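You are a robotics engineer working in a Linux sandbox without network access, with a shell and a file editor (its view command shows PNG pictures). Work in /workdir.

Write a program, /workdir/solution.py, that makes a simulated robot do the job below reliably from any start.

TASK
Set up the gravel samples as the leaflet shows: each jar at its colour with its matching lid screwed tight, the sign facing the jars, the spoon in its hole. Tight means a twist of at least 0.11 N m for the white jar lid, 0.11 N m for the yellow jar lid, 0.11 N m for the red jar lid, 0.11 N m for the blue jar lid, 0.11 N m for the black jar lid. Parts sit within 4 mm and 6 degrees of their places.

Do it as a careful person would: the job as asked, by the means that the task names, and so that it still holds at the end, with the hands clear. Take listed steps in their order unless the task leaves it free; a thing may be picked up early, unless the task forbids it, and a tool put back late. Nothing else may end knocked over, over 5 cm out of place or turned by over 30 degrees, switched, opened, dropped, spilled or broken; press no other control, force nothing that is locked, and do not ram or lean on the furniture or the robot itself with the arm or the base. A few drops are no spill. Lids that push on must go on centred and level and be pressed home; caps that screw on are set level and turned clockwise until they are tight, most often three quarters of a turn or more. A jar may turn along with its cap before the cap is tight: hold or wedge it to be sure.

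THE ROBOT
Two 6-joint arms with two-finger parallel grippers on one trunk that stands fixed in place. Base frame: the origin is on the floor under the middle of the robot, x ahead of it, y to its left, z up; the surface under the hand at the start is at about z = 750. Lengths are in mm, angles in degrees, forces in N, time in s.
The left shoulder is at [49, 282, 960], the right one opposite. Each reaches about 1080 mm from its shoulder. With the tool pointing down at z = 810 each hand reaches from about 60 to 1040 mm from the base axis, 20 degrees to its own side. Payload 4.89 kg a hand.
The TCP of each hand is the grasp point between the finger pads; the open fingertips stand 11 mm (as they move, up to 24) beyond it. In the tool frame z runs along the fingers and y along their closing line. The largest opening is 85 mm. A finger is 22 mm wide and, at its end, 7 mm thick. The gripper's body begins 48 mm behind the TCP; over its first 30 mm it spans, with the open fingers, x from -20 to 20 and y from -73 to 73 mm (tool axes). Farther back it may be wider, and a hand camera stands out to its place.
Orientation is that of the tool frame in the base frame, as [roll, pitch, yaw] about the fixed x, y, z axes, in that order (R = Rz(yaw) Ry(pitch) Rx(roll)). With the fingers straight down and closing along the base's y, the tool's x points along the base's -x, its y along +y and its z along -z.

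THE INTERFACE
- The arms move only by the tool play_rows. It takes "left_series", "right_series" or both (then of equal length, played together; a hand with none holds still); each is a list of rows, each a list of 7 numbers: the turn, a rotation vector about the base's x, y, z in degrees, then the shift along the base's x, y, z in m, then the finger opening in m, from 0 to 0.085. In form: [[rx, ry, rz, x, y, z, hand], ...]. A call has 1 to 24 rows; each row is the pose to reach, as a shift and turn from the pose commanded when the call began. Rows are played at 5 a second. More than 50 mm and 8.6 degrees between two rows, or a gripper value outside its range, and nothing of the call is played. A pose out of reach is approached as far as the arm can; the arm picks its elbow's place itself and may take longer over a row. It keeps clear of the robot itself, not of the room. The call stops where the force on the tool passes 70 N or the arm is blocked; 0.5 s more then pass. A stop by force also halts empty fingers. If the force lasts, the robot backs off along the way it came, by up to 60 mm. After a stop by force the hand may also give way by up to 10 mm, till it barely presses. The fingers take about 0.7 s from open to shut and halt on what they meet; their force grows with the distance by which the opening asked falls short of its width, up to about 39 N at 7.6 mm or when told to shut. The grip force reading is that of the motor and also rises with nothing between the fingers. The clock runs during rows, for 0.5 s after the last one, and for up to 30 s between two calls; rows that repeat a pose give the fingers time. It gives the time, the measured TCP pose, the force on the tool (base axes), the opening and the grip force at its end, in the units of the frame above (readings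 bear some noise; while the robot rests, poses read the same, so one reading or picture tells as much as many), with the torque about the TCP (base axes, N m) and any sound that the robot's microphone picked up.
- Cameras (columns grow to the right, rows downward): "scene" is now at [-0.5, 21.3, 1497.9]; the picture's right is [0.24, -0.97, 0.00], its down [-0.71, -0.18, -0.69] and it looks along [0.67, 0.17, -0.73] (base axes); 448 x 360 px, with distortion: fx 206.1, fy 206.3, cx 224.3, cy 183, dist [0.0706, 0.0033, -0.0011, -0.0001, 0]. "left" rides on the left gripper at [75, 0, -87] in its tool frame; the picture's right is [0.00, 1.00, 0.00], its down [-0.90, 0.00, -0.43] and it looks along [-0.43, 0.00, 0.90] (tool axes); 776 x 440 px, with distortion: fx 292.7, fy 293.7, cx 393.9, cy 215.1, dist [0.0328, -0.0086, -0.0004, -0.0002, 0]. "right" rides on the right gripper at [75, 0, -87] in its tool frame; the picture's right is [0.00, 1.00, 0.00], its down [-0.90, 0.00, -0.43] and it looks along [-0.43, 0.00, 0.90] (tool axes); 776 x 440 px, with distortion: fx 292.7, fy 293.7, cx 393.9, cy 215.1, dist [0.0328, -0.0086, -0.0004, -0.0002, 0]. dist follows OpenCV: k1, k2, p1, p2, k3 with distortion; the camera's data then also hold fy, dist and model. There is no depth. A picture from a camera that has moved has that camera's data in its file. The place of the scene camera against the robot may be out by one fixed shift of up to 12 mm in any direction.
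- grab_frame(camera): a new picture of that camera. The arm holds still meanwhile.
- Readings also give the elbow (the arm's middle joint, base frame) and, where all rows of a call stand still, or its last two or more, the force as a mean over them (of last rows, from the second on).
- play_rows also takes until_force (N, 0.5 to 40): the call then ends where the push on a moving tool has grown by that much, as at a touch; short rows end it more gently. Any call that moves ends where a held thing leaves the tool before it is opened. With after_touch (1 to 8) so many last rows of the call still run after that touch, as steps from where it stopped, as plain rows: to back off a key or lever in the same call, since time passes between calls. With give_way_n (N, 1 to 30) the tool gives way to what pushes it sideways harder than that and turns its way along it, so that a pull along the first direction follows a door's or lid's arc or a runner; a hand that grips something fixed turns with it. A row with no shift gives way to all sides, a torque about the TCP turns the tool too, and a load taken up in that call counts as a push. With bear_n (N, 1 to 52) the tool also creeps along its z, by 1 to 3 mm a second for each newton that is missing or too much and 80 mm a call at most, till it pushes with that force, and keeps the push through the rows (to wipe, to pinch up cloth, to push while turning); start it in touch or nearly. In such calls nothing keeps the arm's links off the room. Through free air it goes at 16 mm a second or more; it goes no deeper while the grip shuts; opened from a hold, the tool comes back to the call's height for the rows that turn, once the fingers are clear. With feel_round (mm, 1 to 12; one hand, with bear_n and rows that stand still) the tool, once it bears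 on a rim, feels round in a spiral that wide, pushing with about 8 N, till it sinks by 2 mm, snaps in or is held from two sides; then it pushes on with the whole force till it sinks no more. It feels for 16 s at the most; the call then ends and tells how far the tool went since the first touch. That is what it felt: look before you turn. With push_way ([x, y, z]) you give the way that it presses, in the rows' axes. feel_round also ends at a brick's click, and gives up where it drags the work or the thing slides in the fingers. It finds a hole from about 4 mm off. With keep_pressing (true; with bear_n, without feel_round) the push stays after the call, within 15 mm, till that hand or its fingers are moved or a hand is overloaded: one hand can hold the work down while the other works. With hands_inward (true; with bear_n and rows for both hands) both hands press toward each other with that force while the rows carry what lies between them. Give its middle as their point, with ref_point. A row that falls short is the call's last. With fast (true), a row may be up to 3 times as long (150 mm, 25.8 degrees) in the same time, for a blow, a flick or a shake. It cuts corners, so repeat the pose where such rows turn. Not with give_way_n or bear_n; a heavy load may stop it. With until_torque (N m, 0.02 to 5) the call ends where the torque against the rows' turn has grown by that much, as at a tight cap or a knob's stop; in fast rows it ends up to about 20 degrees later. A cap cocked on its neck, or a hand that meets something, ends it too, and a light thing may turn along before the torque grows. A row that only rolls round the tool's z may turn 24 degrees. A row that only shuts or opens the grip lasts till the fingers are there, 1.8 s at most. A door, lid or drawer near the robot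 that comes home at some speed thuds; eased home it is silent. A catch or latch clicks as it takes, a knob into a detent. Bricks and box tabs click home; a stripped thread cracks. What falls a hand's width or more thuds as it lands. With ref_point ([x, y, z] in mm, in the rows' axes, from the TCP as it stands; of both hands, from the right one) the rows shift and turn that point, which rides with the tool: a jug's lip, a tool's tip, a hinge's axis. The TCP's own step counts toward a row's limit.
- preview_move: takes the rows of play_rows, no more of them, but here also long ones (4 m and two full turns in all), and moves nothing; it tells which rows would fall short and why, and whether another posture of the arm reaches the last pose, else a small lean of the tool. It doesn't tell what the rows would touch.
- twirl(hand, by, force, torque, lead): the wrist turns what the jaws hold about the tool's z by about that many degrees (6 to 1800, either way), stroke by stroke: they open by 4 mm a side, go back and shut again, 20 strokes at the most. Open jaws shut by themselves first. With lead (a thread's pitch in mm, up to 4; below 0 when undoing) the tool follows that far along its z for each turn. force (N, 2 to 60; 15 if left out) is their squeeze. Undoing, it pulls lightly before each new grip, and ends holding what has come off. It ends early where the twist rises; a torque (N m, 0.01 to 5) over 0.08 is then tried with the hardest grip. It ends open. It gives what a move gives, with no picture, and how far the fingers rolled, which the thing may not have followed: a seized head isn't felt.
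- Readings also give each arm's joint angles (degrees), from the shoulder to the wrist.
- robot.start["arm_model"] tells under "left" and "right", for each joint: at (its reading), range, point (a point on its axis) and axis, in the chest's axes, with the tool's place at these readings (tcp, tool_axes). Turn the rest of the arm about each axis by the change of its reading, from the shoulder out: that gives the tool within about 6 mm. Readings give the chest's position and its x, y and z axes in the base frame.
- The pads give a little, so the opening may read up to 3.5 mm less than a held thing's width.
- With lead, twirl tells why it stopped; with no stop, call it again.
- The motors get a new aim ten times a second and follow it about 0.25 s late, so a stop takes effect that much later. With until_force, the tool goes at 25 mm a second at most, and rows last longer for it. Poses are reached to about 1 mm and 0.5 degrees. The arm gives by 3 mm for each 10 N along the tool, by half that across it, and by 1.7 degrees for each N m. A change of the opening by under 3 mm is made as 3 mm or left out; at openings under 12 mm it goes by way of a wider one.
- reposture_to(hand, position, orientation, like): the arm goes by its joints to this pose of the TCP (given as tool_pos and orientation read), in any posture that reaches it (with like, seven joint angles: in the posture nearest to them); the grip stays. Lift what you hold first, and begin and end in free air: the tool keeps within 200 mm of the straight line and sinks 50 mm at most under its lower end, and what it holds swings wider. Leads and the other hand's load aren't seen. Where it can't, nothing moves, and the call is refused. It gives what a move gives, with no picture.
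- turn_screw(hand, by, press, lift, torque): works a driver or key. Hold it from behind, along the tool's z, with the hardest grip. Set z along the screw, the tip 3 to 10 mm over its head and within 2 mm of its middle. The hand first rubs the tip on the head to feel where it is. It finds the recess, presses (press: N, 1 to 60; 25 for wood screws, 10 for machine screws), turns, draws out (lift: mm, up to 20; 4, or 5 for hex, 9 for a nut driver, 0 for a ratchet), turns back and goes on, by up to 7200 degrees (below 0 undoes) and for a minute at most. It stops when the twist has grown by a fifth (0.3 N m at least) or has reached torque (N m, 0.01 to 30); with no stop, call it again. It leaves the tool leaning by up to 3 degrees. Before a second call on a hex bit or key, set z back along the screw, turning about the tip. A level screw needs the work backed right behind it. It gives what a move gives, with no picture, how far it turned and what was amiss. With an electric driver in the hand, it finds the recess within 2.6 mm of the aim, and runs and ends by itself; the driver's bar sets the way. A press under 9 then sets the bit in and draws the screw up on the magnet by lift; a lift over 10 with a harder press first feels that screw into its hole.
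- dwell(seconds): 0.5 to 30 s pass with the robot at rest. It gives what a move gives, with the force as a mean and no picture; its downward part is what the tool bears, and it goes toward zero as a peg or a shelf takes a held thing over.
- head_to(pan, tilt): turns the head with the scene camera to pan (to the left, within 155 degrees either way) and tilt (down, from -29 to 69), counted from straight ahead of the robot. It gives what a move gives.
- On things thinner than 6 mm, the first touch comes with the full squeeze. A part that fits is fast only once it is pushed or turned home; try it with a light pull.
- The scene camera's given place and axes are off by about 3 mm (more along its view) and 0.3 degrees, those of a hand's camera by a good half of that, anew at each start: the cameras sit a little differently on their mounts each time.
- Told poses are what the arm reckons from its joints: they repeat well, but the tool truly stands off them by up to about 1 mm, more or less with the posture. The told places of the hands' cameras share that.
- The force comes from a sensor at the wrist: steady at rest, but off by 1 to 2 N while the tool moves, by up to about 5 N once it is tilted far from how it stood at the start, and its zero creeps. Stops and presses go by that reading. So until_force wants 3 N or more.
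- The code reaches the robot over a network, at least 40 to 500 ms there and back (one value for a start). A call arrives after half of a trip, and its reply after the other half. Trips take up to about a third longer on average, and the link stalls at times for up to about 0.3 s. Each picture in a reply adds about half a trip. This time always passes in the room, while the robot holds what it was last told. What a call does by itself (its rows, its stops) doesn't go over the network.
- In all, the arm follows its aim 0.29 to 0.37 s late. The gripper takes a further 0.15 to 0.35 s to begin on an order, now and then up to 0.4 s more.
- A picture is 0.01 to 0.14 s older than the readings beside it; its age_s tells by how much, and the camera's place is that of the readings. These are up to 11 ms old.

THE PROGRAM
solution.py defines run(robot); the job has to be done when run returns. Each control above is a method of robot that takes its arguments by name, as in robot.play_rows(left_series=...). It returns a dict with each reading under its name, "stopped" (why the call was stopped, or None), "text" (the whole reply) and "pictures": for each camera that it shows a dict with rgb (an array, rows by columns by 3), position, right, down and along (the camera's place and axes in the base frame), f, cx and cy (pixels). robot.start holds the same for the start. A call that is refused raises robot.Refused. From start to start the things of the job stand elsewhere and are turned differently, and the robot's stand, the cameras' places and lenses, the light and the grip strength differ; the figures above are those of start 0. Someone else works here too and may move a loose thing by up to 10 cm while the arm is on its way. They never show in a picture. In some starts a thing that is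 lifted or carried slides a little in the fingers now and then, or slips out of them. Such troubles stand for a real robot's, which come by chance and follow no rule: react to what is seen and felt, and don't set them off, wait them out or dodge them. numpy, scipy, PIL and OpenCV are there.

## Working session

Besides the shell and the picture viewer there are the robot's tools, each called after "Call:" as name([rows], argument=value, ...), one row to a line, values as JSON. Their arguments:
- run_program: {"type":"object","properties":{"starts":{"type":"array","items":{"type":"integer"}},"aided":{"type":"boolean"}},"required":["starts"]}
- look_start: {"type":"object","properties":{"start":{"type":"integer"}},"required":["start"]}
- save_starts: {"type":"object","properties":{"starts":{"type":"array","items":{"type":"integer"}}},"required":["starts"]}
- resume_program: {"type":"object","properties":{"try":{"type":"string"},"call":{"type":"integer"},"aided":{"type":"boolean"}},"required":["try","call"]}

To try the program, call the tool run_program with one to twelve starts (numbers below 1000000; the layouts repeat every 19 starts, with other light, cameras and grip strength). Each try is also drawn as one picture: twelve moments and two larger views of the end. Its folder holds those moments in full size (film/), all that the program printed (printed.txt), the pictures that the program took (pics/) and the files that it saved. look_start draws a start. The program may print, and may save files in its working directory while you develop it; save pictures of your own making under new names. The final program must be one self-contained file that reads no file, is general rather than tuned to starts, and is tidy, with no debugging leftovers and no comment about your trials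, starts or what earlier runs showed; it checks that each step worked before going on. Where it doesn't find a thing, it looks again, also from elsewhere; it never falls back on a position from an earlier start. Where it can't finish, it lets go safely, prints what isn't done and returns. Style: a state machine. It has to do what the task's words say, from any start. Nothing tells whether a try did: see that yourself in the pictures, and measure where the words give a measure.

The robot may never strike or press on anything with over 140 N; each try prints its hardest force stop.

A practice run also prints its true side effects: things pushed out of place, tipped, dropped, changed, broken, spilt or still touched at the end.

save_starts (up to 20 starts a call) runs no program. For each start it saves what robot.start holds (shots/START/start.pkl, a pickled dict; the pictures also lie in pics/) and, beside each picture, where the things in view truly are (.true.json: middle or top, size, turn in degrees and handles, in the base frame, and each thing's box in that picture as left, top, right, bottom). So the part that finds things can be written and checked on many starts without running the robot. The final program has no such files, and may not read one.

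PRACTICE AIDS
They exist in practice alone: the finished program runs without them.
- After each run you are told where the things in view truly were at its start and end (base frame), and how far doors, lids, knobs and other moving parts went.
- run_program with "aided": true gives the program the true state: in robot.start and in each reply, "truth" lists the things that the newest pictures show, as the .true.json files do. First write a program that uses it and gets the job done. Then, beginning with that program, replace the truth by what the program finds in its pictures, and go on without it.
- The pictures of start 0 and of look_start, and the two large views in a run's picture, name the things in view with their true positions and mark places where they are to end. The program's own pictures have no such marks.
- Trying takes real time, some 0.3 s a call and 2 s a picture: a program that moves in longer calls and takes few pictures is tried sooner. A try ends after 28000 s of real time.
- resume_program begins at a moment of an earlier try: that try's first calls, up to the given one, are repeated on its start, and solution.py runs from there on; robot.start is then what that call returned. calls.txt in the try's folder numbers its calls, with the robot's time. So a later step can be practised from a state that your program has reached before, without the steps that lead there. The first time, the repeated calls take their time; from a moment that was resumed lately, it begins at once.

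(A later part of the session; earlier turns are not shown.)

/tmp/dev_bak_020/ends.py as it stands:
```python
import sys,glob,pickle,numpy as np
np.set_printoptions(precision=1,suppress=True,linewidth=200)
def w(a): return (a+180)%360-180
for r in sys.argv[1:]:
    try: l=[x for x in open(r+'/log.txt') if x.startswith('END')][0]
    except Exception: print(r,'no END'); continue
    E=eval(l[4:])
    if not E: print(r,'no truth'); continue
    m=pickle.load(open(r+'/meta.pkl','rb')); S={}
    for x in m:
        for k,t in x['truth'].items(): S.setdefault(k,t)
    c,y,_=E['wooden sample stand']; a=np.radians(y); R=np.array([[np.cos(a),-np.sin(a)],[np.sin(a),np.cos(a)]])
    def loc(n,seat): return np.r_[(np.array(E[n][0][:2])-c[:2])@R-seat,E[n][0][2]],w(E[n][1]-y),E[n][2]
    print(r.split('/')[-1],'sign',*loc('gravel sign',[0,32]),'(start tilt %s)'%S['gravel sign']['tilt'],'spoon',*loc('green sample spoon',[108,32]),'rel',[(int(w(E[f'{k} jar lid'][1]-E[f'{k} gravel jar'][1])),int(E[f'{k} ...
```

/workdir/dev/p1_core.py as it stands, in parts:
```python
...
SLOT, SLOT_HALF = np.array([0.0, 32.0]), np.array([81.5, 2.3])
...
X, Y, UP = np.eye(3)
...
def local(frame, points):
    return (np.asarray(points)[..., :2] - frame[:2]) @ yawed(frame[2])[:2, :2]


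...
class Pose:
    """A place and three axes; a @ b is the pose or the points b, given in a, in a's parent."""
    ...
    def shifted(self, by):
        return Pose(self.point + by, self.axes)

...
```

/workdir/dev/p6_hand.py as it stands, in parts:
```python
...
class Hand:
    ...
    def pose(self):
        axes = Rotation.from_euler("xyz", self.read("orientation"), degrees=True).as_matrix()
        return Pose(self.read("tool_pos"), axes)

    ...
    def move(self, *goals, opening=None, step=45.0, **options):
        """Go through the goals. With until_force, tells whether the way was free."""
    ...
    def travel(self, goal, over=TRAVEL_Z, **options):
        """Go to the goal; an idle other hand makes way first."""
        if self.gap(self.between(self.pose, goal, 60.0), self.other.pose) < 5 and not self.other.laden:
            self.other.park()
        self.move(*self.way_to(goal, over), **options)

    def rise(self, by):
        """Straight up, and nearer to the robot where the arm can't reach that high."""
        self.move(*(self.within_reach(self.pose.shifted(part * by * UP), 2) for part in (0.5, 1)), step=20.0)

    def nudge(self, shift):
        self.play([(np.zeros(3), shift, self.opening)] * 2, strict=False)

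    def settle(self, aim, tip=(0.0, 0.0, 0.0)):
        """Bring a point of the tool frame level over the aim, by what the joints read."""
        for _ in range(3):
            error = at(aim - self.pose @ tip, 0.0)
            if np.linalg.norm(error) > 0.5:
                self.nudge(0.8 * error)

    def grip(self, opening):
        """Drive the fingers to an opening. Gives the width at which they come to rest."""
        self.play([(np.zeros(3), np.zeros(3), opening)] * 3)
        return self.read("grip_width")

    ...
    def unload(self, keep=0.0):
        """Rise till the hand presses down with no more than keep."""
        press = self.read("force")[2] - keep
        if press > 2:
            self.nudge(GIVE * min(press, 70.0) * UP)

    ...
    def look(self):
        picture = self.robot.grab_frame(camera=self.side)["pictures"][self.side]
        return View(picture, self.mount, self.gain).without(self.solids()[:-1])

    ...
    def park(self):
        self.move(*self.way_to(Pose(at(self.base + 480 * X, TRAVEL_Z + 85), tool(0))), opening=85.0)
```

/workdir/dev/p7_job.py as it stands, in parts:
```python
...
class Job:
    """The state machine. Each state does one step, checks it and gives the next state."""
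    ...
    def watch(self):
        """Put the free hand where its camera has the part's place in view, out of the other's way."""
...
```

```bash
cd /workdir && cat dev/hook.py | head -150 && cat dev/ends.py
```

```text
# ================= dev hook (never in the final file)
import pickle as _pk, time as _tm, traceback as _tb, sys as _sys
np.set_printoptions(precision=1, suppress=True, linewidth=250)
_run = run
def run(robot):
    global fit
    L = open('log.txt', 'w'); meta = []; T = {}; S = dict(n=0, t=0, job=None)
    def log(*a): L.write(' '.join(str(x) for x in a) + '\n'); L.flush()
    def tname(p): return {'Jar': f'{p.colour} gravel jar', 'Lid': f'{p.colour} jar lid', 'Sign': 'gravel sign', 'Spoon': 'green sample spoon'}[type(p).__name__]
    def note(r):
        for t in r.get('truth') or []:
            t.setdefault('tilt', 0); t.setdefault('yaw', 0); o = T.get(t['name']); T[t['name']] = t; j = S['job']
            mine = j and j.part and tname(j.part) == t['name']
            if o and not mine and (np.abs(np.subtract(o['centre'], t['centre'])).max() > 2.5 or abs(o['tilt'] - t['tilt']) > 5):
                log('   MOVED', t['name'], o['centre'], '->', t['centre'], o['yaw'], '->', t['yaw'], 'tilt', t['tilt'])
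    note(robot.start)
    class R:
        start = robot.start; Refused = robot.Refused
        def __getattr__(s, k):
            def call(**kw):
                S['n'] += 1; r = getattr(robot, k)(**kw); S['t'] = r.get('time', S['t']); note(r)
                if k == 'play_rows':
                    h = 'left' if 'left_series' in kw else 'right'; rows = kw[h + '_series']; a = np.array
                    txt = [x for x in r['text'].split('\n') if not x.startswith(('left_', 'right_', 'time', 'chest', 'head', 'left joints allow', 'right joints allow'))]
                    log(f"  {S['n']} t{r['time']} {h[0]} {len(rows)}r", a(rows[-1]) * [1, 1, 1, 1e3, 1e3, 1e3, 1e3], {k: v for k, v in kw.items() if 'series' not in k} or '', '>', a(r[h + '_tool_pos']), a(r[h + '_orientation']),
                        'F', a(r[h + '_force']), 'M', r[h + '_moment'], 'w', r[h + '_grip_width'], r[h + '_finger_force'], ' '.join(txt)[:260].replace('the force on the tool changed by as much as was asked', 'TOUCH'))
                return r
            return call
    look = Hand.look
    def look2(h):
        v = look(h); j = S['job']
        meta.append(dict(n=S['n'], side=h.side, mount=h.mount, gain=h.gain, state=S.get('state'), part=j.part and j.part.name, truth=dict(T), stand=j.stand, trays=dict(j.trays), table=j.table,
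                         placed=[p.name for p in j.parts if p.placed], hands={k: (x.pose.point, x.pose.axes, x.read('grip_width')) for k, x in j.hands.items()},
                         in_hand=j.part and j.part.in_hand and (j.part.in_hand.point, j.part.in_hand.axes)))
        _pk.dump(meta, open('meta.pkl', 'wb')); log(f"  {S['n']} look {h.side}")
        return v
    Hand.look = look2
    refine = Part.refine
    def refine2(p, views, guesses, spread):
        po, met = refine(p, views, guesses, spread); t = T.get(tname(p)); c = po @ [0, 0, p.solid[:, 2].max() / 2]; d = guesses[0].inverse() @ po
        log('   FIT', p.name, len(guesses), 'met %.2f' % met, c, 'd', d.point, rotvec(d.axes), *(('err', c - t['centre'], 'tilt', t['tilt']) if t else ()))
        return po, met
    Part.refine = refine2
    fit0 = fit
    def fit(views, shape, guess, *a):
        q, met = fit0(views, shape, guess, *a); t = T.get('wooden sample stand')
        if shape is stand_shape: log('   STAND met %.2f' % met, q, *(('err', q - [*t['centre'][:2], t['yaw']]) if t else ()))
        return q, met
    def wrapst(name):
        f = getattr(Job, name)
        def g(j):
            S['state'] = name; t0 = _tm.process_time(); log(f"== {name} {j.part.name if j.part else ''} call {S['n']} t{S['t']}")
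            snap = dict(parts=[{k: ((v.point, v.axes) if isinstance(v, Pose) else v) for k, v in p.__dict__.items()} for p in j.parts], part=j.part and j.parts.index(j.part), state=name,
                        job={k: v for k, v in j.__dict__.items() if k in ('stand', 'table', 'trays', 'tries')}, hands={k: dict(mount=h.mount, gain=h.gain, opening=h.opening) for k, h in j.hands.items()})
            S.setdefault('snaps', {}).setdefault(S['n'], _pk.dumps(snap)); _pk.dump(S['snaps'], open('snaps.pkl', 'wb'))
            try: return f(j)
            except Exception as e: log('!! ', type(e).__name__, e); raise
        g.__name__ = name; setattr(Job, name, g)
    for name in _STATES:
        if hasattr(Job, name): wrapst(name)
    S['job'] = j = Job(R())
    if _RESUME:
        snap = _pk.loads(_RESUME); j.__dict__.update(snap['job']); S['n'] = _CALL
        for p, d in zip(j.parts, snap['parts']): p.__dict__.update({k: (Pose(*v) if k in ('pose', 'in_hand', 'taken_at') and v else v) for k, v in d.items()})
        for k, d in snap['hands'].items(): j.hands[k].__dict__.update(d)
        j.part = None if snap['part'] is None else j.parts[snap['part']]
        def first():
            del j.survey
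            return _FIRST(j, log) or getattr(j, snap['state'])
        j.survey = first
    try: j.run()
    except Exception: print(_tb.format_exc()[-300:]); log(_tb.format_exc())
    log('END', {k: (t['centre'], t['yaw'], t['tilt']) for k, t in T.items()})
    print('t', S['t'], 'calls', S['n'], 'cpu', round(_tm.process_time()))
_STATES = 'survey arrange gauge choose hunt locate grasp carry align insert screw release check inspect recover finish rescue'.split()
_RESUME = None
_FIRST = lambda j, log: None
import sys,glob,pickle,numpy as np
np.set_printoptions(precision=0,suppress=True,linewidth=200)
def w(a): return (a+180)%360-180
for r in sys.argv[1:]:
    try: l=[x for x in open(r+'/log.txt') if x.startswith('END')][0]; m=pickle.load(open(r+'/meta.pkl','rb'))
    except Exception: print(r,'no END'); continue
    E=eval(l[4:])
    if not E: print(r,'no truth'); continue
    c,y,_=E['wooden sample stand']; a=np.radians(y); R=np.array([[np.cos(a),-np.sin(a)],[np.sin(a),np.cos(a)]])
    def loc(n,seat): return '%.0f,%.0f,%.0f t%d'%(*((np.array(E[n][0][:2])-c[:2])@R-seat),E[n][0][2],E[n][2])
    def tn(k):
        x=[x for x in m if x['state']=='align' and x['part']==k+' lid']
        if not x: return '-'
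        T=x[-1]['truth']; L,J=f'{k} jar lid',f'{k} gravel jar'
        return '%d'%(540+w(T[L]['yaw']-T[J]['yaw']-E[L][1]+E[J][1]-540))+('' if E[L][0][2]==825 else '@%d'%E[L][0][2])
    print(r.split('/')[-1],'sign',loc('gravel sign',[0,32]),'spoon',loc('green sample spoon',[108,32]),'turns',*[tn(k) for k in 'white yellow red blue black'.split()])
```

```bash
cd /workdir && grep -n "== " runs/022_start26/log.txt | tail -25; cat dev/lg.sh dev/ln.sh
```

```text
497:== carry black lid call 303 t593.4
499:== align black lid call 304 t597.6
506:== insert black lid call 306 t597.6
509:== release black lid call 308 t602.0
512:== screw black lid call 310 t605.1
527:== check black lid call 324 t639.2
531:== choose black lid call 325 t639.2
533:== locate sign call 326 t640.8
539:== grasp sign call 330 t646.4
544:== carry sign call 334 t655.7
546:== align sign call 335 t660.0
552:== insert sign call 337 t660.0
557:== release sign call 341 t670.2
561:== check sign call 344 t678.3
565:== choose sign call 345 t678.3
567:== locate spoon call 346 t680.0
573:== grasp spoon call 350 t686.0
579:== carry spoon call 355 t696.5
581:== align spoon call 356 t700.7
587:== insert spoon call 358 t700.7
590:== release spoon call 360 t708.6
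593:== check spoon call 362 t712.5
597:== choose spoon call 363 t712.5
598:== inspect  call 363 t712.5
617:== finish  call 368 t720.1
#!/bin/bash
# lg.sh run from-regex lines [width]
cd /workdir; awk -v pat="$2" '$0~pat{f=1} f' runs/$1/log.txt | head -${3:-40} | sed -E "s/(left|right) joints allow a turn about the tool.s z of: \[[^]]*\]//" | sed -E 's/ +/ /g; s/\[ /[/g; s/ \]/]/g; s/\.0?([], ])/\1/g; s/stopped: //; s/until_//g' | tr -d "'" | cut -c1-${4:-190}
#!/bin/bash
# ln.sh run from to [width]
cd /workdir; sed -n $2,$3p runs/$1/log.txt | sed -E "s/(left|right) joints allow a turn about the tool.s z of: \[[^]]*\]//" | sed -E 's/ +/ /g; s/\[ /[/g; s/ \]/]/g; s/\.0?([], ])/\1/g; s/stopped: //; s/until_//g; s/; the commanded pose.*//; s/stops so far.*at [0-9]+ N //; s/stops so far.*//; s/stopped in row/row/; s/ \((left|right) hand\)//' | tr -d "'" | cut -c1-${4:-190}
```

```bash
cd /workdir && for s in 26 28 31; do dev/lg.sh 022_start$s "== align sign" 19 230; echo; done
```

```text
== align sign call 335 t660.0
 336 look right
 337 look left
 STAND met 0.94 [675.8 129.8 -90.3] err [1.8 -0.2 -0.3]
 STAND met 0.74 [674.2 129.4 -90.2] err [0.2 -0.6 -0.2]
 FIT sign 1 met 0.97 [708.9 128.2 909.1] d [0.7 0.3 0.1] [-0.2 0.3 0.1] err [-0.1 -0.8 0.1] tilt 0
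== insert sign call 337 t660.0
 338 t663.6 r 13r [-0.3 -0.3 0.2 -3 1.4 -55.6 0] {force: 5} > [706.1 130.3 905] [-179.6 0.1 -90.1] F [-1 -0.3 -0.2] M [0.04, -0.12, -0.02] w 2.7 34.4 
 339 t664.7 r 2r [0 0 0 -0 -0.7 0 0] > [706.4 129.4 904.6] [-179.5 -0.4 -90.1] F [-0.5 0.6 -0.3] M [-0.1, -0.07, -0.01] w 2.7 34 
 340 t665.7 r 2r [0 0 0 -0.4 0.8 0 0] > [706.3 130.2 904.4] [-179.5 -0.4 -90.1] F [-0.5 0.2 -0.1] M [-0.06, -0.06, -0.01] w 2.7 34.7 
 341 t670.2 r 20r [0 0 0 0 0 -39 0] {force: 4} > [706.1 130.3 872.4] [-179.5 -0.3 -90.1] F [-0.7 -0.1 0.8] M [0.11, -0.1, -0.03] w 2.7 34.2 stopped in row 19 (right hand): TOUCH; the commanded pose now lies on the rows line, as fa
== release sign call 341 t670.2
 342 t671.8 r 3r [0 0 0 0 0 0 11.8] > [706.1 130.2 872.4] [-179.5 -0.3 -90.1] F [-0.8 -0.5 0.4] M [0.05, -0.11, -0.03] w 12.2 0 
 343 t676.1 r 18r [0 0 0 0 0 0 11.8] > [705.8 130.7 872.4] [-179.5 -0.3 -90.1] F [-0.5 0 0] M [-0.05, -0.04, -0.03] w 12.2 0.1 
 344 t678.3 r 8r [0 0 0 0 0 80 11.8] > [705.7 130.6 952.7] [-179.5 -0.3 -90.1] F [-0.3 0 0.1] M [0, -0.01, -0.02] w 12.2 0 
== check sign call 344 t678.3
 345 look left
 STAND met 0.93 [675.9 129.8 -90.3] err [1.9 -0.2 -0.3]
 FIT sign 2 met 0.92 [704.5 130.2 819.6] d [-0.9 0 -0.8] [3.1 0.3 -0] err [1.5 0.2 -0.4] tilt 4

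== align sign call 304 t656.4
 305 t658.9 l 8r [-4.3 -40.1 -11.8 30.5 -299.8 6 85] > [570 119.6 1009] [-179.9 40.3 167.9] F [1.8 -2.7 0.3] M [0.33, 0.25, 0.27] w 85.2 0.1 
 306 look right
 307 look left
 STAND met 0.97 [719.2 80.2 -90.3] err [1.2 -0.8 -0.3]
 STAND met 0.81 [717.7 79.7 -90.3] err [-0.3 -1.3 -0.3]
 FIT sign 1 met 0.96 [751.7 79.4 908] d [0.9 0.3 -0.4] [-0 -0.2 0.1] err [-1.3 -1.6 -0] tilt 0
== insert sign call 307 t658.9
 308 t662.6 r 12r [0.1 -0 0 -2 0.1 -54.5 0] {force: 5} > [750.8 80.2 905.3] [180 10 -90.4] F [0.8 -0.2 2.5] M [-0.06, 0.1, 0.05] w 2.8 18.1 
 309 t667.1 r 20r [0 0 0 0 0 -39 0] {force: 4} > [750.7 80.3 872.2] [180 10.2 -90.4] F [-0.1 -0.6 3.6] M [0.06, 0.01, 0.02] w 2.8 17.6 stopped in row 20 (right hand): TOUCH; the commanded pose now lies on the rows line, as far alo
== release sign call 309 t667.1
 310 t668.4 r 2r [0 0 0 0 0 1.2 0] > [750.8 80.5 873] [180 10 -90.4] F [0 0 2.4] M [-0.07, 0, 0.02] w 2.8 17.8 
 311 t670.2 r 3r [0 0 0 0 0 0 11.8] > [750.9 80.5 873.1] [180 10 -90.4] F [-0.3 0.1 2.9] M [-0.09, -0.02, 0.02] w 12 0 
 312 t674.6 r 18r [0 0 0 0 0 0 11.8] > [750.5 80.2 873.4] [180 10 -90.4] F [0.6 0.3 2.5] M [-0.14, 0.09, 0.01] w 12 0.1 
 313 t677 r 8r [0 0 0 0 0 80 11.8] > [750.6 80 953.1] [180 10 -90.4] F [0.7 0.5 1.9] M [-0.14, 0.1, 0.02] w 12 0 
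== check sign call 313 t677.0
 314 look left
 STAND met 0.97 [719.2 80.2 -90.3] err [1.2 -0.8 -0.3]
 FIT sign 2 met 0.93 [753.3 80.4 819.9] d [-0.2 0.1 -0.5] [-1.8 -0.1 0] err [0.3 -1.6 -1.1] tilt 2

== align sign call 298 t729.2
 299 look right
 300 look left
 STAND met 0.97 [675.3 -36.9 -90.3] err [1.3 0.1 -0.3]
 STAND met 0.56 [673.8 -36.6 -90.1] err [-0.2 0.4 -0.1]
 FIT sign 1 met 0.91 [707.4 -36.7 908.7] d [-0.2 0.1 0.2] [-0 -0 -0] err [-0.6 0.3 -0.3] tilt 0
== insert sign call 300 t729.2
 301 t734.2 r 12r [-0.1 0.3 0.1 -1.3 0.1 -55.2 0] {force: 5} > [707.2 -36.9 905.1] [179.8 0.2 -90.2] F [0.1 0.7 0.4] M [-0.12, 0, -0.01] w 2.7 26.6 
 302 t735.6 r 2r [0 0 0 -0.3 -0.4 0 0] > [706.9 -37.8 905] [179.8 0.2 -90.2] F [0.1 0.7 0.3] M [-0.12, 0, 0] w 2.7 26.4 
 303 t740.5 r 20r [0 0 0 0 0 -39 0] {force: 4} > [707 -37.4 872.3] [179.8 0.1 -90.1] F [0 0.9 1.5] M [-0.21, 0, 0.02] w 2.7 26.2 stopped in row 20 (right hand): TOUCH; the commanded pose now lies on the rows line, as far along as 
== release sign call 303 t740.5
 304 t742.3 r 3r [0 0 0 0 0 0 11.8] > [707 -37.4 872.3] [179.8 0.1 -90.1] F [0.1 1 0.9] M [-0.15, 0, 0] w 12 0.1 
 305 t747.4 r 20r [0 0 0 0 0 0 11.8] > [706.6 -37.5 872.2] [179.8 0.1 -90.1] F [0.4 0.6 0.1] M [-0.09, 0.05, 0] w 12 0 
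 306 t750 r 8r [0 0 0 0 0 80 11.8] > [706.5 -37.5 952.4] [179.8 0.1 -90.1] F [-0.1 1.3 0.5] M [-0.19, -0.02, -0.02] w 12 0.2 
== check sign call 306 t750.0
 307 look left
 STAND met 0.97 [675.3 -36.9 -90.3] err [1.3 0.1 -0.3]
 FIT sign 2 met 0.81 [707.9 -37.9 821.4] d [0.8 -0.1 0.9] [-0.7 -0 0] err [1.9 -0.9 1.4] tilt 0
== choose sign call 307 t750.0
```

```bash
cd /workdir && cat dev/mk.py dev/ed.py dev/ol.py && cat dev/p4_things.py dev/p3_stand.py
```

```text
import sys,glob,pickle
# mk.py [final | run call [extra.py]]
s=''.join(open(f).read() for f in sorted(glob.glob('/workdir/dev/p[0-9]_*.py')))
a=sys.argv[1:]
if a[:1]!=['final']:
    s+=open('/workdir/dev/hook.py').read()
    if a and not a[0].endswith('.py'):
        s+=f"_CALL={a[1]}\n_RESUME={pickle.load(open(f'/workdir/runs/{a[0]}/snaps.pkl','rb'))[int(a[1])]!r}\n"; a=a[2:]
    for f in a: s+=open(f).read()
compile(s,'s','exec'); open('/workdir/solution.py','w').write(s); print(len(s.splitlines()),'lines')
class F:
    def __init__(s,n):
        import glob; s.f=glob.glob(f'/workdir/dev/{n}*.py')[0]; s.s=open(s.f).read()
    def rep(s,a,b,n=1):
        assert s.s.count(a)==n,(s.s.count(a),a); s.s=s.s.replace(a,b); open(s.f,'w').write(s.s)
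    def cut(s,a,b,new):
        assert s.s.count(a)==1,(s.s.count(a),a); i=s.s.index(a); k=s.s.index(b,i+1) if b else len(s.s); s.s=s.s[:i]+new+s.s[k:]; open(s.f,'w').write(s.s)
# offline helpers
import pickle, glob, time, json
for _f in sorted(glob.glob('/workdir/dev/p[0-9]_*.py')): exec(compile(open(_f).read(), _f, 'exec'))
np.set_printoptions(precision=2, suppress=True, linewidth=200)
def load(f): return pickle.load(open(f,'rb'))
def getview(f, hand, mount=np.zeros(6), gain=np.ones(3)):
    n=f.split('/')[-1]; op=62 if n.startswith('jar_') else 58 if n.startswith('lid_') else 50 if n.startswith(('sign1','spoon1')) else 85
    p=load(f); v=View(p,mount,gain); Rt=v.told@np.array([[0, 1, 0], [-0.902, 0, -0.431], [-0.431, 0, 0.902]]); P=Pose(p['position']-Rt@CAMERA,Rt); v.tool=P
    v=v.without([P@lattice(*b) for b in gripper_boxes(p.get('opening',op))[:-1]+[-1,1]]); v.T={t['name']:t for t in p['truth'] or []}; return v
def draw(v, outline, k=3, half=(110,90), reach=3):
    im=cv2.resize(np.clip(v.rgb[:,:,::-1],0,255).astype(np.uint8),None,fx=k,fy=k,interpolation=cv2.INTER_CUBIC)
    px,n,w,seen=find_edges(v,outline,reach); uv=v.project(outline[:,:3])
    for a,b,ww,s in zip(uv,px,w,seen):
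        if s:
            cv2.circle(im,tuple(int(x) for x in (a+.5)*k),1,(0,255,255),-1)
            if ww>0: cv2.circle(im,tuple(int(x) for x in (b+.5)*k),1,(255,0,255),-1)
    c=(uv.min(0)+uv.max(0))/2*k
    return np.ascontiguousarray(cv2.getRectSubPix(im,(2*half[0]*k,2*half[1]*k),(float(np.clip(c[0],0,im.shape[1]-1)),float(np.clip(c[1],0,im.shape[0]-1))))[::-1,::-1])
def sheet(ims,cols,name='a'):
    ims=list(ims)
    while len(ims)%cols: ims.append(ims[0]*0)
    cv2.imwrite(f'/workdir/pics/{name}.png',np.vstack([np.hstack(ims[i:i+cols]) for i in range(0,len(ims),cols)]))
def truth0(s):
    T={}
    for f in sorted(glob.glob(f'/workdir/shots/{s%19}/pics/*.true.json')):
        j=json.load(open(f)); j=j if isinstance(j,list) else j.get('things',j)
        for t in j: T[t['name']]=t
    T.setdefault('jar tray',T['red gravel jar']); T.setdefault('lid tray',dict(centre=(np.array(T['red jar lid']['centre'])+T['blue jar lid']['centre'])/2,yaw=T['red jar lid']['yaw']))
    return T
_cal={}
def V(s,n):
    h='left' if n.startswith(('surveyL','calleft','gap','jar')) else 'right'
    R=f'/workdir/runs/009_start{s}/'
    if (s,h) not in _cal:
        m,fr=load('/workdir/dev/cal.pkl')[s,h]
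        _cal[s,h]=m,fr,np.mean([white_balance(getview(R+f'cal{h}{k}.pkl',h,m),fr) for k in range(5)],0)
    m,fr,g=_cal[s,h]; v=getview(R+n+'.pkl',h,m,g); v.stand=fr; return v
SS=(1,3,4,8,11,12)
import functools
@functools.lru_cache(None)
def META(run):
    m=load(f'/workdir/runs/{run}/meta.pkl'); fs=sorted((f for f in glob.glob(f'/workdir/runs/{run}/pics/*.png') if '/000_' not in f),key=lambda f:int(f.split('/')[-1].split('_')[0]))
    assert len(fs)==len(m),(len(fs),len(m))
    for x,f in zip(m,fs): x['file']=f
    return {x['n']:x for x in m}
def RV(run,n):
    x=META(run)[n]; p=json.load(open(x['file'][:-3]+'json')); p['rgb']=cv2.imread(x['file'])[:,:,::-1]
    pt,ax,w=x['hands'][x['side']]; P=Pose(pt,ax)
    v=View(p,x['mount'],x['gain']).without([P@lattice(*b) for b in gripper_boxes(np.clip(w,0,85))[:-1]+[-1,1]]); v.T=x['truth']; v.tool=P; v.meta=x
    return v
def raw(run,ns,cols=2,k=1):
    sheet([cv2.resize(cv2.imread(META(run)[n]['file'])[::-1,::-1],None,fx=k,fy=k,interpolation=cv2.INTER_AREA) for n in ns],cols)
def mkpart(name):
    return Sign('sign',SLOT) if name=='sign' else Spoon('spoon',HOLE) if name=='spoon' else (Jar if 'jar' in name else Lid)(name.split()[0])
def tname(name): return {'sign':'gravel sign','spoon':'green sample spoon'}.get(name) or name.split()[0]+(' gravel jar' if 'jar' in name else ' jar lid')
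def hsolids(x,side):
    pt,ax,w=x['hands'][side]; return [Pose(pt,ax)@lattice(*b) for b in gripper_boxes(np.clip(w,0,85))+[-1,1]]

# ---------------------------------------------------------------- seeing the other things

# Ranges of log(red / green), log(blue / green) and log(green) in a balanced picture.
TINTS = {
    "white": ((-0.09, 0.11), (-0.135, 0.08), (4.55, 9.0)),
    "yellow": ((-0.03, 0.20), (-9.0, -0.19), (4.3, 9.0)),
    "red": ((0.25, 9.0), (-0.27, 0.05), (3.6, 5.2)),
    "blue": ((-9.0, -0.08), (0.14, 9.0), (3.6, 9.0)),
    "black": ((-0.10, 0.07), (-0.07, 0.09), (0.0, 4.76)),
    "tray": ((-0.33, -0.10), (-0.22, -0.02), (4.2, 9.0)),
    "table": ((0.02, 0.32), (-0.24, 0.04), (0.0, 4.6)),
    "spoon": ((-0.28, -0.08), (-0.45, -0.21), (4.0, 9.0)),
    "fish": ((0.33, 9.0), (-9.0, -0.62), (4.0, 9.0)),
}


def tinted(view, points, tint):
    """1 where the points show that tint, 0 where they don't or are out of sight."""
    r, g, b = np.moveaxis(np.log(view.colours(points) + 10.0), -1, 0)
    match = view.sees(points)
    for value, (low, high) in zip((r - g, b - g, g), TINTS[tint]):
        match = match & (value > low) & (value < high)
    return np.float32(match)


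def averaged(image, kernel):
    return cv2.filter2D(image, -1, np.float32(kernel) / kernel.sum(), borderType=cv2.BORDER_CONSTANT)


def search_spot(view, tint, heights, radius, area):
    """How well an upright round thing of that tint stands out at each place of an area."""
    step = area[1, 0, 0] - area[0, 0, 0]
    patch = grid([0, 0], step * np.ceil((radius + 20) / step), step)
    r = apart(patch, [0, 0])
    ring = (r > radius + 10) & (r < radius + 20)
    layers = [cv2.blur(tinted(view, at(area, z), tint), (3, 3)) for z in np.linspace(*heights, 3)]
    solid = np.min(layers, axis=0)
    around = [averaged(solid, ring & (patch @ yawed(a)[:2, 0] > 0.7 * r)) for a in range(0, 360, 45)]
    return averaged(solid, r < radius) - 0.5 * np.max(around, axis=0) - 0.7 * np.mean(around, axis=0)


def search_figure(view, tint, inner, outer, feet):
    """How well a figure of that tint, given by points in and round it, stands at each foot."""
    inner, outer = (tinted(view, feet[..., None, :] + points, tint).mean(-1) for points in (inner, outer))
    return inner - outer


def find_tray(view, centre, step=5.0):
    """The frame of the tray nearest the centre, and how sure it is."""
    area = grid(centre, 420.0, step)
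    green = tinted(view, at(area, RIM_Z), "tray")
    patch = grid([0, 0], 185.0, step)
    best = (-9.0, None)
    for yaw in range(-135, -45, 5):
        gap = outside(np.array([0.0, 0.0, yaw]), TRAY_HALF, patch)
        score = averaged(green, gap < 0) - averaged(green, (gap > 3) & (gap < 20))
        score = score * (score > 0.35) - apart(area, centre) / 1500
        if score.max() > best[0]:
            best = (score.max(), [*area.reshape(-1, 2)[score.argmax()], yaw])

    def shape(frame, eye):
        rim = place(frame, TRAY_HALF * SQUARE, RIM_Z)
        return np.vstack([edge(rim[i - 1], rim[i], 14)[1:-1] for i in range(4)])

    return fit([view], shape, best[1], [10.0, 10.0, 5.0], (6, 4, 2))


def find_table_edge(view, behind):
    """A frame on the table's front edge, with its x onto the table, and how sure it is."""
    ys = np.arange(-200.0, 201.0, 10.0)
    xs = np.arange(-400.0, 0.0, 2.0)
    best = (-1.0, None)
    for yaw in np.arange(-20.0, 21.0, 2.0):
        frame = np.array([*behind[:2], yaw])
        points = place(frame, np.stack(np.meshgrid(xs, ys, indexing="ij"), -1), TABLE_Z)
        seen = view.sees(points)
        share = (2 * tinted(view, points, "table") - seen).mean(1)
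        rise = np.correlate(share, np.repeat([-1.0, 1.0], 6), "same")
        score = rise - 0.5 * np.cumsum(np.maximum(share, 0))
        if score.max() > best[0]:
            best = (score.max(), [*place(frame, [xs[score.argmax()], 0.0], 0)[:2], yaw])
    if best[1] is None:
        return None, 0.0
    return fit([view], lambda q, eye: edge(*place(q, [[0, ys[0]], [0, ys[-1]]], TABLE_Z), len(ys)),
               best[1], [10.0, 0.1, 3.0])


# ---------------------------------------------------------------- seeing the stand

WOOD = np.array([175.0, 138.0, 90.0])
MARKS = np.array([[226, 224, 220], [215, 182, 55], [170, 63, 53], [62, 112, 197], [55, 55, 56]], float)


def stand_markings():
    parts = [arc(at(HOLE, 0.0), X, Y, HOLE_R, np.arange(0, 360, 30))]
    for well in WELLS.values():
        parts.append(arc(at(well, 0.0), X, Y, WELL_R, np.arange(0, 360, 20)))
        mark = at([well[0], MARK_Y] + MARK_HALF * SQUARE, 0.0)
        parts += [edge(mark[i - 1], mark[i], 4 if i % 2 else 2) for i in range(4)]
    return np.vstack(parts)


STAND_MARKINGS = stand_markings()
STAND_RIM = np.vstack([edge(*at(STAND_HALF * SQUARE[[i - 1, i]], 0.0), 12 if i % 2 else 7)
                       for i in range(4)])
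STAND_BORDER = np.vstack([STAND_RIM[:, :2], STAND_HALF * SQUARE])


def stand_pose(frame):
    return Pose(at(frame, STAND_Z), yawed(frame[2]))


def stand_shape(frame, eye):
    """The wells and marks on the stand's top, and its outer edges against the table."""
    pose = stand_pose(frame)
    rim = posed(pose, STAND_RIM)
    rim[np.cross(rim[:, 3:6], eye - rim[:, :3])[:, 2] < 0, 2] = TABLE_Z
    rim[:, 6] = np.abs(np.cross(rim[:, 3:6], eye - rim[:, :3])[:, 2] + 40) > 40
    return np.vstack([posed(pose, STAND_MARKINGS), rim])


def stand_pattern(xy):
    """The colours of the stand's top at places in its own frame."""
    image = np.tile(WOOD, xy.shape[:-1] + (1,))
    image[(np.abs(xy - SLOT) < SLOT_HALF).all(-1) | (apart(xy, HOLE) < HOLE_R)] *= 0.3
    for well, mark in zip(WELLS.values(), MARKS):
        image[apart(xy, well) < WELL_R] *= 0.5
        image[(np.abs(xy - [well[0], MARK_Y]) < MARK_HALF).all(-1)] = mark
    return np.float32(image)


def search_stand(view, centre, half, step=4.0):
    """The stand's rough frame in an area, by its pattern at every turn."""
    area = grid(centre, half, step)
    top = view.colours(at(area, STAND_Z)) * view.sees(at(area, STAND_Z))[..., None]
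    top += np.float32(np.indices(area.shape[:2]).sum(0) % 2 * 16)[..., None]  # no flat patches
    patch = grid([0, 0], 132.0, step)
    best = (-1.0, None)
    for yaw in range(-180, 180, 5):
        xy = local(np.array([0.0, 0.0, yaw]), patch)
        mask = np.uint8((np.abs(xy) < STAND_HALF - 1).all(-1))
        pattern = cv2.GaussianBlur(stand_pattern(xy), (0, 0), 0.7)
        score = np.nan_to_num(cv2.matchTemplate(top, pattern, cv2.TM_CCOEFF_NORMED, mask=mask))
        i, j = np.add(np.unravel_index(score.argmax(), score.shape), len(patch) // 2)
        if score.max() > best[0]:
            best = (score.max(), np.array([*area[i, j], yaw]))
    return best[1]


def fit_stand(view, guess):
    return fit([view], stand_shape, guess, [10.0, 10.0, 5.0], (6, 3, 2))


def calibrate(views, frames):
    """The camera's mount error that makes several views of the standing stand agree."""
    spread = np.array([2.0, 2.0, 3.0, 0.25, 0.25, 0.25])
    play = np.array([0.2, 0.2, 0.2, 0.03, 0.03, 0.03])
    found = [find_edges(v, stand_shape(f, v.eye), 4) for v, f in zip(views, frames)]

    def residuals(q):
        errors = [q[:6] / spread]
        for view, edges, own in zip(views, found, q[9:].reshape(-1, 6)):
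            view.remount(q[:6] + own)
            errors += [soften(misfit(view, stand_shape(q[6:9], view.eye), edges)), own / play]
        return np.concatenate(errors)

    q = np.concatenate([np.zeros(6), frames[-1], np.zeros(6 * len(views))])
    q = least_squares(residuals, q, x_scale="jac", max_nfev=20).x
    found = [find_edges(v, stand_shape(q[6:9], v.eye), 2) for v in views]
    q = least_squares(residuals, q, x_scale="jac", max_nfev=8).x
    for view in views:
        view.remount(q[:6])
    return q[:6], q[6:9]


def white_balance(view, frame):
    """The gain that gives the stand's wood its known colour."""
    xy = grid([0, 0], STAND_HALF - 4, 3.0)
    points = place(frame, xy[(stand_pattern(xy) == WOOD).all(-1)], STAND_Z)
    return WOOD / np.median(view.colours(points[view.sees(points)]), axis=0)
```

```bash
cd /workdir && sed -i 's/    note(robot.start)/    note(robot.start); globals().update(_T=T, _log=log)/' dev/hook.py && cat > dev/x_sign.py <<'EOF'

def _sg(tag):
    t, s = _T['gravel sign'], _T['wooden sample stand']
    _log('   SG', tag, local(np.array([*s['centre'][:2], s['yaw']]), t['centre']) - SLOT, t['centre'][2], 'tilt', t['tilt'])
def choose(self):
    self.part = next((p for p in self.parts[-2:] if not p.done), None)
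    if self.part is None:
        h = self.hands['right']; h.other.park(); h.travel(self.home.shifted(50 * UP), opening=60.); h.look(); _sg('end')
        return self.finish
    self.watch()
    return self.check if self.part.placed else self.locate
Job.choose = choose
_rel = Job.release
def release(self):
    part, hand = self.part, self.hand
    if part is not self.sign: return _rel(self)
    hand.unload(); self.home = home = hand.pose
    for k, (dy, mode) in enumerate([(0, 2), (1, 2), (-1, 2), (1, 1), (-1, 1), (0, 3), (0, 2)]):
        if k:
            hand.move(home); hand.grip(0.); hand.nudge(8 * UP); hand.settle(home @ (dy * Y))
            hand.move(hand.pose.shifted(-14 * UP), step=2.0, until_force=4); hand.unload()
        if mode > 1: hand.grip(6.5)
        hand.grip(14.); 
        if mode == 3:
            hand.move(hand.pose @ Pose(8.5 * Y), step=1.); hand.grip(40.); hand.move(home)
        hand.grip(40.); hand.move(home.shifted(50 * UP), step=15.); hand.look(); _sg(f'{dy} mode{mode}')
        if mode == 3:
            self.robot.dwell(seconds=30); self.robot.dwell(seconds=30); hand.look(); _sg('creep')
    part.in_hand, part.placed = None, True
    hand.rise(40)
    return self.check
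Job.release = release
EOF
python3 dev/mk.py dev/x_sign.py
```

```text
1539 lines
```

Call:
run_program(starts=[26,29,30,31,33,35], aided=true)

```text
start 26: the program ran to its end; ended at 347 s after 161 calls; force stops 0; side effects: none; picture: runs/023_start26/film.png
truly, at the start (base frame, mm): wooden sample stand middle [776.0, 114.0, 764.0], turned 29.0 degrees; white gravel jar middle [834.0, 319.0, 789.0], turned -101.0 degrees; yellow gravel jar middle [737.0, 476.0, 789.0], turned -101.0 degrees; red gravel jar middle [786.0, 398.0, 789.0], turned -101.0 degrees; blue gravel jar middle [712.0, 342.0, 789.0], turned -101.0 degrees; black gravel jar middle [859.0, 453.0, 789.0], turned -101.0 degrees; gravel sign middle [851.0, -100.0, 816.0], turned -90.0 degrees; green sample spoon middle [845.0, -202.0, 806.0], turned -90.0 degrees; white jar lid middle [702.0, -120.0, 761.0], turned -90.0 degrees; yellow jar lid middle [702.0, -188.0, 761.0], turned -90.0 degrees; red jar lid middle [770.0, -155.0, 761.0], turned -90.0 degrees; blue jar lid middle [770.0, -80.0, 761.0], turned -90.0 degrees; black jar lid middle [702.0, -52.0, 761.0], turned -90.0 degrees; jar tray middle [786.0, 398.0, 756.0], turned -101.0 degrees; lid tray middle [770.0, -120.0, 760.0], turned -90.0 degrees; tare key middle [944.0, -265.0, 777.0], slid to -0.0 (shut 0.0, open 2.0)
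truly, at the end (base frame, mm): wooden sample stand middle [672.0, 129.0, 764.0], turned -90.0 degrees; white gravel jar middle [834.0, 319.0, 789.0], turned -101.0 degrees; yellow gravel jar middle [737.0, 476.0, 789.0], turned -101.0 degrees; red gravel jar middle [786.0, 398.0, 789.0], turned -101.0 degrees; blue gravel jar middle [712.0, 342.0, 789.0], turned -101.0 degrees; black gravel jar middle [859.0, 453.0, 789.0], turned -101.0 degrees; gravel sign middle [707.0, 129.0, 820.0], turned -90.0 degrees; green sample spoon middle [704.0, 21.0, 810.0], turned -91.0 degrees; white jar lid middle [702.0, -120.0, 761.0], turned -90.0 degrees; yellow jar lid middle [702.0, -188.0, 761.0], turned -90.0 degrees; red jar lid middle [770.0, -155.0, 761.0], turned -90.0 degrees; blue jar lid middle [770.0, -80.0, 761.0], turned -90.0 degrees; black jar lid middle [702.0, -52.0, 761.0], turned -90.0 degrees; jar tray middle [786.0, 398.0, 756.0], turned -101.0 degrees
truly, parts that move: tare key slides from 0 (shut) to 2 (open) mm: -0 at the start, -0 to -0 on the way, -0 at the end; on/off key slides from 0 (shut) to 2 (open) mm: -0 at the start, -0 to -0 on the way, -0 at the end
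Not done: black jar, blue jar, red jar, yellow jar, white jar, white lid, yellow lid, red lid, blue lid, black lid
t 346.6 calls 161 cpu 34

start 29: the program ran to its end; ended at 375 s after 163 calls; force stops 0; side effects: none; picture: runs/023_start29/film.png
truly, at the start (base frame, mm): wooden sample stand middle [833.0, 39.0, 764.0], turned 159.0 degrees; white gravel jar middle [928.0, 244.0, 789.0], turned -92.0 degrees; yellow gravel jar middle [808.0, 384.0, 789.0], turned -92.0 degrees; red gravel jar middle [868.0, 314.0, 789.0], turned -92.0 degrees; blue gravel jar middle [804.0, 248.0, 789.0], turned -92.0 degrees; black gravel jar middle [932.0, 380.0, 789.0], turned -92.0 degrees; gravel sign middle [895.0, -204.0, 816.0], turned -93.0 degrees; green sample spoon middle [884.0, -305.0, 806.0], turned -93.0 degrees; white jar lid middle [745.0, -216.0, 761.0], turned -93.0 degrees; yellow jar lid middle [742.0, -284.0, 761.0], turned -93.0 degrees; red jar lid middle [811.0, -255.0, 761.0], turned -93.0 degrees; blue jar lid middle [815.0, -180.0, 761.0], turned -93.0 degrees; black jar lid middle [749.0, -148.0, 761.0], turned -93.0 degrees; lid tray middle [813.0, -220.0, 760.0], turned -93.0 degrees
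truly, at the end (base frame, mm): wooden sample stand middle [727.0, 34.0, 764.0], turned -90.0 degrees; white gravel jar middle [928.0, 244.0, 789.0], turned -92.0 degrees; yellow gravel jar middle [808.0, 384.0, 789.0], turned -92.0 degrees; red gravel jar middle [868.0, 314.0, 789.0], turned -92.0 degrees; blue gravel jar middle [804.0, 248.0, 789.0], turned -92.0 degrees; black gravel jar middle [932.0, 380.0, 789.0], turned -92.0 degrees; gravel sign middle [762.0, 35.0, 820.0], turned -90.0 degrees; green sample spoon middle [758.0, -74.0, 810.0], turned -90.0 degrees; white jar lid middle [749.0, -218.0, 761.0], turned -92.0 degrees; yellow jar lid middle [746.0, -286.0, 761.0], turned -92.0 degrees; red jar lid middle [816.0, -256.0, 761.0], turned -92.0 degrees; blue jar lid middle [819.0, -181.0, 761.0], turned -92.0 degrees; black jar lid middle [752.0, -151.0, 761.0], turned -92.0 degrees; jar tray middle [868.0, 314.0, 756.0], turned -92.0 degrees; lid tray middle [818.0, -221.0, 760.0], turned -91.0 degrees
truly, parts that move: on/off key slides from 0 (shut) to 2 (open) mm: -0 at the start, -0 to -0 on the way, -0 at the end; tare key slides from 0 (shut) to 2 (open) mm: -0 at the start, -0 to -0 on the way, -0 at the end
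Not done: black jar, blue jar, red jar, yellow jar, white jar, white lid, yellow lid, red lid, blue lid, black lid
t 374.6 calls 163 cpu 39

start 30: the program ran to its end; ended at 354 s after 160 calls; force stops 0; side effects: none; picture: runs/023_start30/film.png
truly, at the start (base frame, mm): wooden sample stand middle [849.0, 40.0, 764.0], turned -2.0 degrees; white gravel jar middle [902.0, 233.0, 789.0], turned -83.0 degrees; yellow gravel jar middle [763.0, 353.0, 789.0], turned -83.0 degrees; red gravel jar middle [832.0, 293.0, 789.0], turned -83.0 degrees; blue gravel jar middle [779.0, 218.0, 789.0], turned -83.0 degrees; black gravel jar middle [886.0, 368.0, 789.0], turned -83.0 degrees; gravel sign middle [889.0, -158.0, 816.0], turned -91.0 degrees; green sample spoon middle [880.0, -260.0, 806.0], turned -91.0 degrees; white jar lid middle [739.0, -175.0, 761.0], turned -91.0 degrees; yellow jar lid middle [738.0, -243.0, 761.0], turned -91.0 degrees; red jar lid middle [806.0, -211.0, 761.0], turned -91.0 degrees; blue jar lid middle [808.0, -136.0, 761.0], turned -91.0 degrees; black jar lid middle [740.0, -107.0, 761.0], turned -91.0 degrees; lid tray middle [807.0, -176.0, 760.0], turned -91.0 degrees; jar tray middle [832.0, 293.0, 756.0], turned -83.0 degrees
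truly, at the end (base frame, mm): wooden sample stand middle [790.0, 55.0, 764.0], turned -141.0 degrees; white gravel jar middle [902.0, 233.0, 789.0], turned -83.0 degrees; yellow gravel jar middle [763.0, 353.0, 789.0], turned -83.0 degrees; red gravel jar middle [832.0, 293.0, 789.0], turned -83.0 degrees; blue gravel jar middle [779.0, 218.0, 789.0], turned -83.0 degrees; black gravel jar middle [886.0, 368.0, 789.0], turned -83.0 degrees; gravel sign middle [810.0, 31.0, 820.0], turned -141.0 degrees; green sample spoon middle [726.0, -38.0, 810.0], turned -141.0 degrees; white jar lid middle [739.0, -175.0, 761.0], turned -91.0 degrees; yellow jar lid middle [737.0, -243.0, 761.0], turned -91.0 degrees; red jar lid middle [806.0, -211.0, 761.0], turned -91.0 degrees; blue jar lid middle [808.0, -136.0, 761.0], turned -91.0 degrees; black jar lid middle [740.0, -107.0, 761.0], turned -91.0 degrees; jar tray middle [832.0, 293.0, 756.0], turned -83.0 degrees; lid tray middle [807.0, -176.0, 760.0], turned -91.0 degrees
truly, parts that move: on/off key slides from 0 (shut) to 2 (open) mm: -0 at the start, -0 to -0 on the way, -0 at the end; tare key slides from 0 (shut) to 2 (open) mm: -0 at the start, -0 to -0 on the way, -0 at the end
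Not done: black jar, blue jar, red jar, yellow jar, white jar, white lid, yellow lid, red lid, blue lid, black lid
t 353.9 calls 160 cpu 26

start 31: the program ran to its end; ended at 418 s after 160 calls; force stops 0; side effects: none; picture: runs/023_start31/film.png
truly, at the start (base frame, mm): wooden sample stand middle [799.0, 6.0, 764.0], turned -25.0 degrees; white gravel jar middle [836.0, 167.0, 789.0], turned -88.0 degrees; yellow gravel jar middle [707.0, 299.0, 789.0], turned -88.0 degrees; red gravel jar middle [772.0, 233.0, 789.0], turned -88.0 degrees; blue gravel jar middle [712.0, 163.0, 789.0], turned -88.0 degrees; black gravel jar middle [831.0, 303.0, 789.0], turned -88.0 degrees; gravel sign middle [831.0, -262.0, 816.0], turned -88.0 degrees; green sample spoon middle [829.0, -364.0, 806.0], turned -88.0 degrees; white jar lid middle [682.0, -289.0, 761.0], turned -88.0 degrees; yellow jar lid middle [685.0, -356.0, 761.0], turned -88.0 degrees; red jar lid middle [752.0, -321.0, 761.0], turned -88.0 degrees; blue jar lid middle [748.0, -246.0, 761.0], turned -88.0 degrees; black jar lid middle [679.0, -221.0, 761.0], turned -88.0 degrees; lid tray middle [750.0, -286.0, 760.0], turned -88.0 degrees; tare key middle [944.0, -415.0, 777.0], slid to -0.0 (shut 0.0, open 2.0); jar tray middle [772.0, 233.0, 756.0], turned -88.0 degrees
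truly, at the end (base frame, mm): wooden sample stand middle [673.0, -40.0, 764.0], turned -91.0 degrees; white gravel jar middle [836.0, 167.0, 789.0], turned -88.0 degrees; yellow gravel jar middle [707.0, 299.0, 789.0], turned -88.0 degrees; red gravel jar middle [772.0, 233.0, 789.0], turned -88.0 degrees; blue gravel jar middle [712.0, 163.0, 789.0], turned -88.0 degrees; black gravel jar middle [831.0, 303.0, 789.0], turned -88.0 degrees; gravel sign middle [705.0, -40.0, 820.0], turned -90.0 degrees; green sample spoon middle [704.0, -149.0, 810.0], turned -91.0 degrees; white jar lid middle [682.0, -289.0, 761.0], turned -87.0 degrees; yellow jar lid middle [685.0, -357.0, 761.0], turned -87.0 degrees; red jar lid middle [751.0, -321.0, 761.0], turned -87.0 degrees; blue jar lid middle [748.0, -246.0, 761.0], turned -87.0 degrees; black jar lid middle [679.0, -221.0, 761.0], turned -87.0 degrees; lid tray middle [750.0, -286.0, 760.0], turned -87.0 degrees; jar tray middle [772.0, 233.0, 756.0], turned -88.0 degrees
truly, parts that move: tare key slides from 0 (shut) to 2 (open) mm: -0 at the start, -0 to -0 on the way, -0 at the end; on/off key slides from 0 (shut) to 2 (open) mm: -0 at the start, -0 to -0 on the way, -0 at the end
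Not done: black jar, blue jar, red jar, yellow jar, white jar, white lid, yellow lid, red lid, blue lid, black lid
t 417.9 calls 160 cpu 34

start 33: the program ran to its end; ended at 370 s after 156 calls; force stops 0; side effects: none; picture: runs/023_start33/film.png
truly, at the start (base frame, mm): wooden sample stand middle [845.0, 151.0, 764.0], turned 16.0 degrees; white gravel jar middle [858.0, 355.0, 789.0], turned -90.0 degrees; yellow gravel jar middle [733.0, 490.0, 789.0], turned -90.0 degrees; red gravel jar middle [796.0, 422.0, 789.0], turned -90.0 degrees; blue gravel jar middle [734.0, 354.0, 789.0], turned -90.0 degrees; black gravel jar middle [857.0, 491.0, 789.0], turned -90.0 degrees; gravel sign middle [901.0, -100.0, 816.0], turned -90.0 degrees; green sample spoon middle [895.0, -202.0, 806.0], turned -90.0 degrees; white jar lid middle [752.0, -120.0, 761.0], turned -90.0 degrees; yellow jar lid middle [752.0, -188.0, 761.0], turned -90.0 degrees; red jar lid middle [820.0, -155.0, 761.0], turned -90.0 degrees; blue jar lid middle [820.0, -80.0, 761.0], turned -90.0 degrees; black jar lid middle [752.0, -52.0, 761.0], turned -90.0 degrees; lid tray middle [820.0, -120.0, 760.0], turned -90.0 degrees; jar tray middle [796.0, 422.0, 756.0], turned -90.0 degrees
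truly, at the end (base frame, mm): wooden sample stand middle [722.0, 129.0, 764.0], turned -90.0 degrees; white gravel jar middle [858.0, 355.0, 789.0], turned -90.0 degrees; yellow gravel jar middle [733.0, 490.0, 789.0], turned -90.0 degrees; red gravel jar middle [796.0, 422.0, 789.0], turned -90.0 degrees; blue gravel jar middle [734.0, 354.0, 789.0], turned -90.0 degrees; black gravel jar middle [857.0, 491.0, 789.0], turned -90.0 degrees; gravel sign middle [754.0, 128.0, 820.0], turned -90.0 degrees; green sample spoon middle [756.0, 21.0, 810.0], turned -90.0 degrees; white jar lid middle [752.0, -120.0, 761.0], turned -90.0 degrees; yellow jar lid middle [752.0, -188.0, 761.0], turned -90.0 degrees; red jar lid middle [820.0, -155.0, 761.0], turned -90.0 degrees; blue jar lid middle [820.0, -80.0, 761.0], turned -90.0 degrees; black jar lid middle [752.0, -52.0, 761.0], turned -90.0 degrees; jar tray middle [796.0, 422.0, 756.0], turned -90.0 degrees
truly, parts that move: on/off key slides from 0 (shut) to 2 (open) mm: -0 at the start, -0 to -0 on the way, -0 at the end; tare key slides from 0 (shut) to 2 (open) mm: -0 at the start, -0 to -0 on the way, -0 at the end
Not done: black jar, blue jar, red jar, yellow jar, white jar, white lid, yellow lid, red lid, blue lid, black lid
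t 369.9 calls 156 cpu 33

start 35: the program ran to its end; ended at 358 s after 161 calls; force stops 0; side effects: none; picture: runs/023_start35/film.png
truly, at the start (base frame, mm): wooden sample stand middle [785.0, 71.0, 764.0], turned 91.0 degrees; white gravel jar middle [771.0, 260.0, 789.0], turned -88.0 degrees; yellow gravel jar middle [643.0, 392.0, 789.0], turned -88.0 degrees; red gravel jar middle [707.0, 326.0, 789.0], turned -88.0 degrees; blue gravel jar middle [647.0, 256.0, 789.0], turned -88.0 degrees; black gravel jar middle [767.0, 396.0, 789.0], turned -88.0 degrees; gravel sign middle [736.0, -213.0, 816.0], turned -90.0 degrees; green sample spoon middle [730.0, -315.0, 806.0], turned -90.0 degrees; white jar lid middle [586.0, -233.0, 761.0], turned -90.0 degrees; yellow jar lid middle [586.0, -301.0, 761.0], turned -90.0 degrees; red jar lid middle [654.0, -268.0, 761.0], turned -90.0 degrees; blue jar lid middle [654.0, -193.0, 761.0], turned -90.0 degrees; black jar lid middle [586.0, -165.0, 761.0], turned -90.0 degrees; lid tray middle [654.0, -233.0, 760.0], turned -90.0 degrees; jar tray middle [707.0, 326.0, 756.0], turned -88.0 degrees; tare key middle [844.0, -365.0, 777.0], slid to -0.0 (shut 0.0, open 2.0)
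truly, at the end (base frame, mm): wooden sample stand middle [564.0, 21.0, 764.0], turned -91.0 degrees; white gravel jar middle [771.0, 260.0, 789.0], turned -88.0 degrees; yellow gravel jar middle [643.0, 392.0, 789.0], turned -88.0 degrees; red gravel jar middle [707.0, 326.0, 789.0], turned -88.0 degrees; blue gravel jar middle [647.0, 256.0, 789.0], turned -88.0 degrees; black gravel jar middle [767.0, 396.0, 789.0], turned -88.0 degrees; gravel sign middle [597.0, 22.0, 820.0], turned -91.0 degrees; green sample spoon middle [596.0, -87.0, 810.0], turned -91.0 degrees; white jar lid middle [585.0, -233.0, 761.0], turned -90.0 degrees; yellow jar lid middle [585.0, -301.0, 761.0], turned -90.0 degrees; red jar lid middle [653.0, -268.0, 761.0], turned -90.0 degrees; blue jar lid middle [653.0, -193.0, 761.0], turned -90.0 degrees; black jar lid middle [585.0, -165.0, 761.0], turned -90.0 degrees; jar tray middle [707.0, 326.0, 756.0], turned -88.0 degrees; lid tray middle [652.0, -233.0, 760.0], turned -90.0 degrees; tare key middle [844.0, -365.0, 777.0], slid to -0.0 (shut 0.0, open 2.0)
truly, parts that move: tare key slides from 0 (shut) to 2 (open) mm: -0 at the start, -0 to -0 on the way, -0 at the end; on/off key slides from 0 (shut) to 2 (open) mm: -0 at the start, -0 to -0 on the way, -0 at the end
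Not done: black jar, blue jar, red jar, yellow jar, white jar, white lid, yellow lid, red lid, blue lid, black lid
t 358.1 calls 161 cpu 27
```

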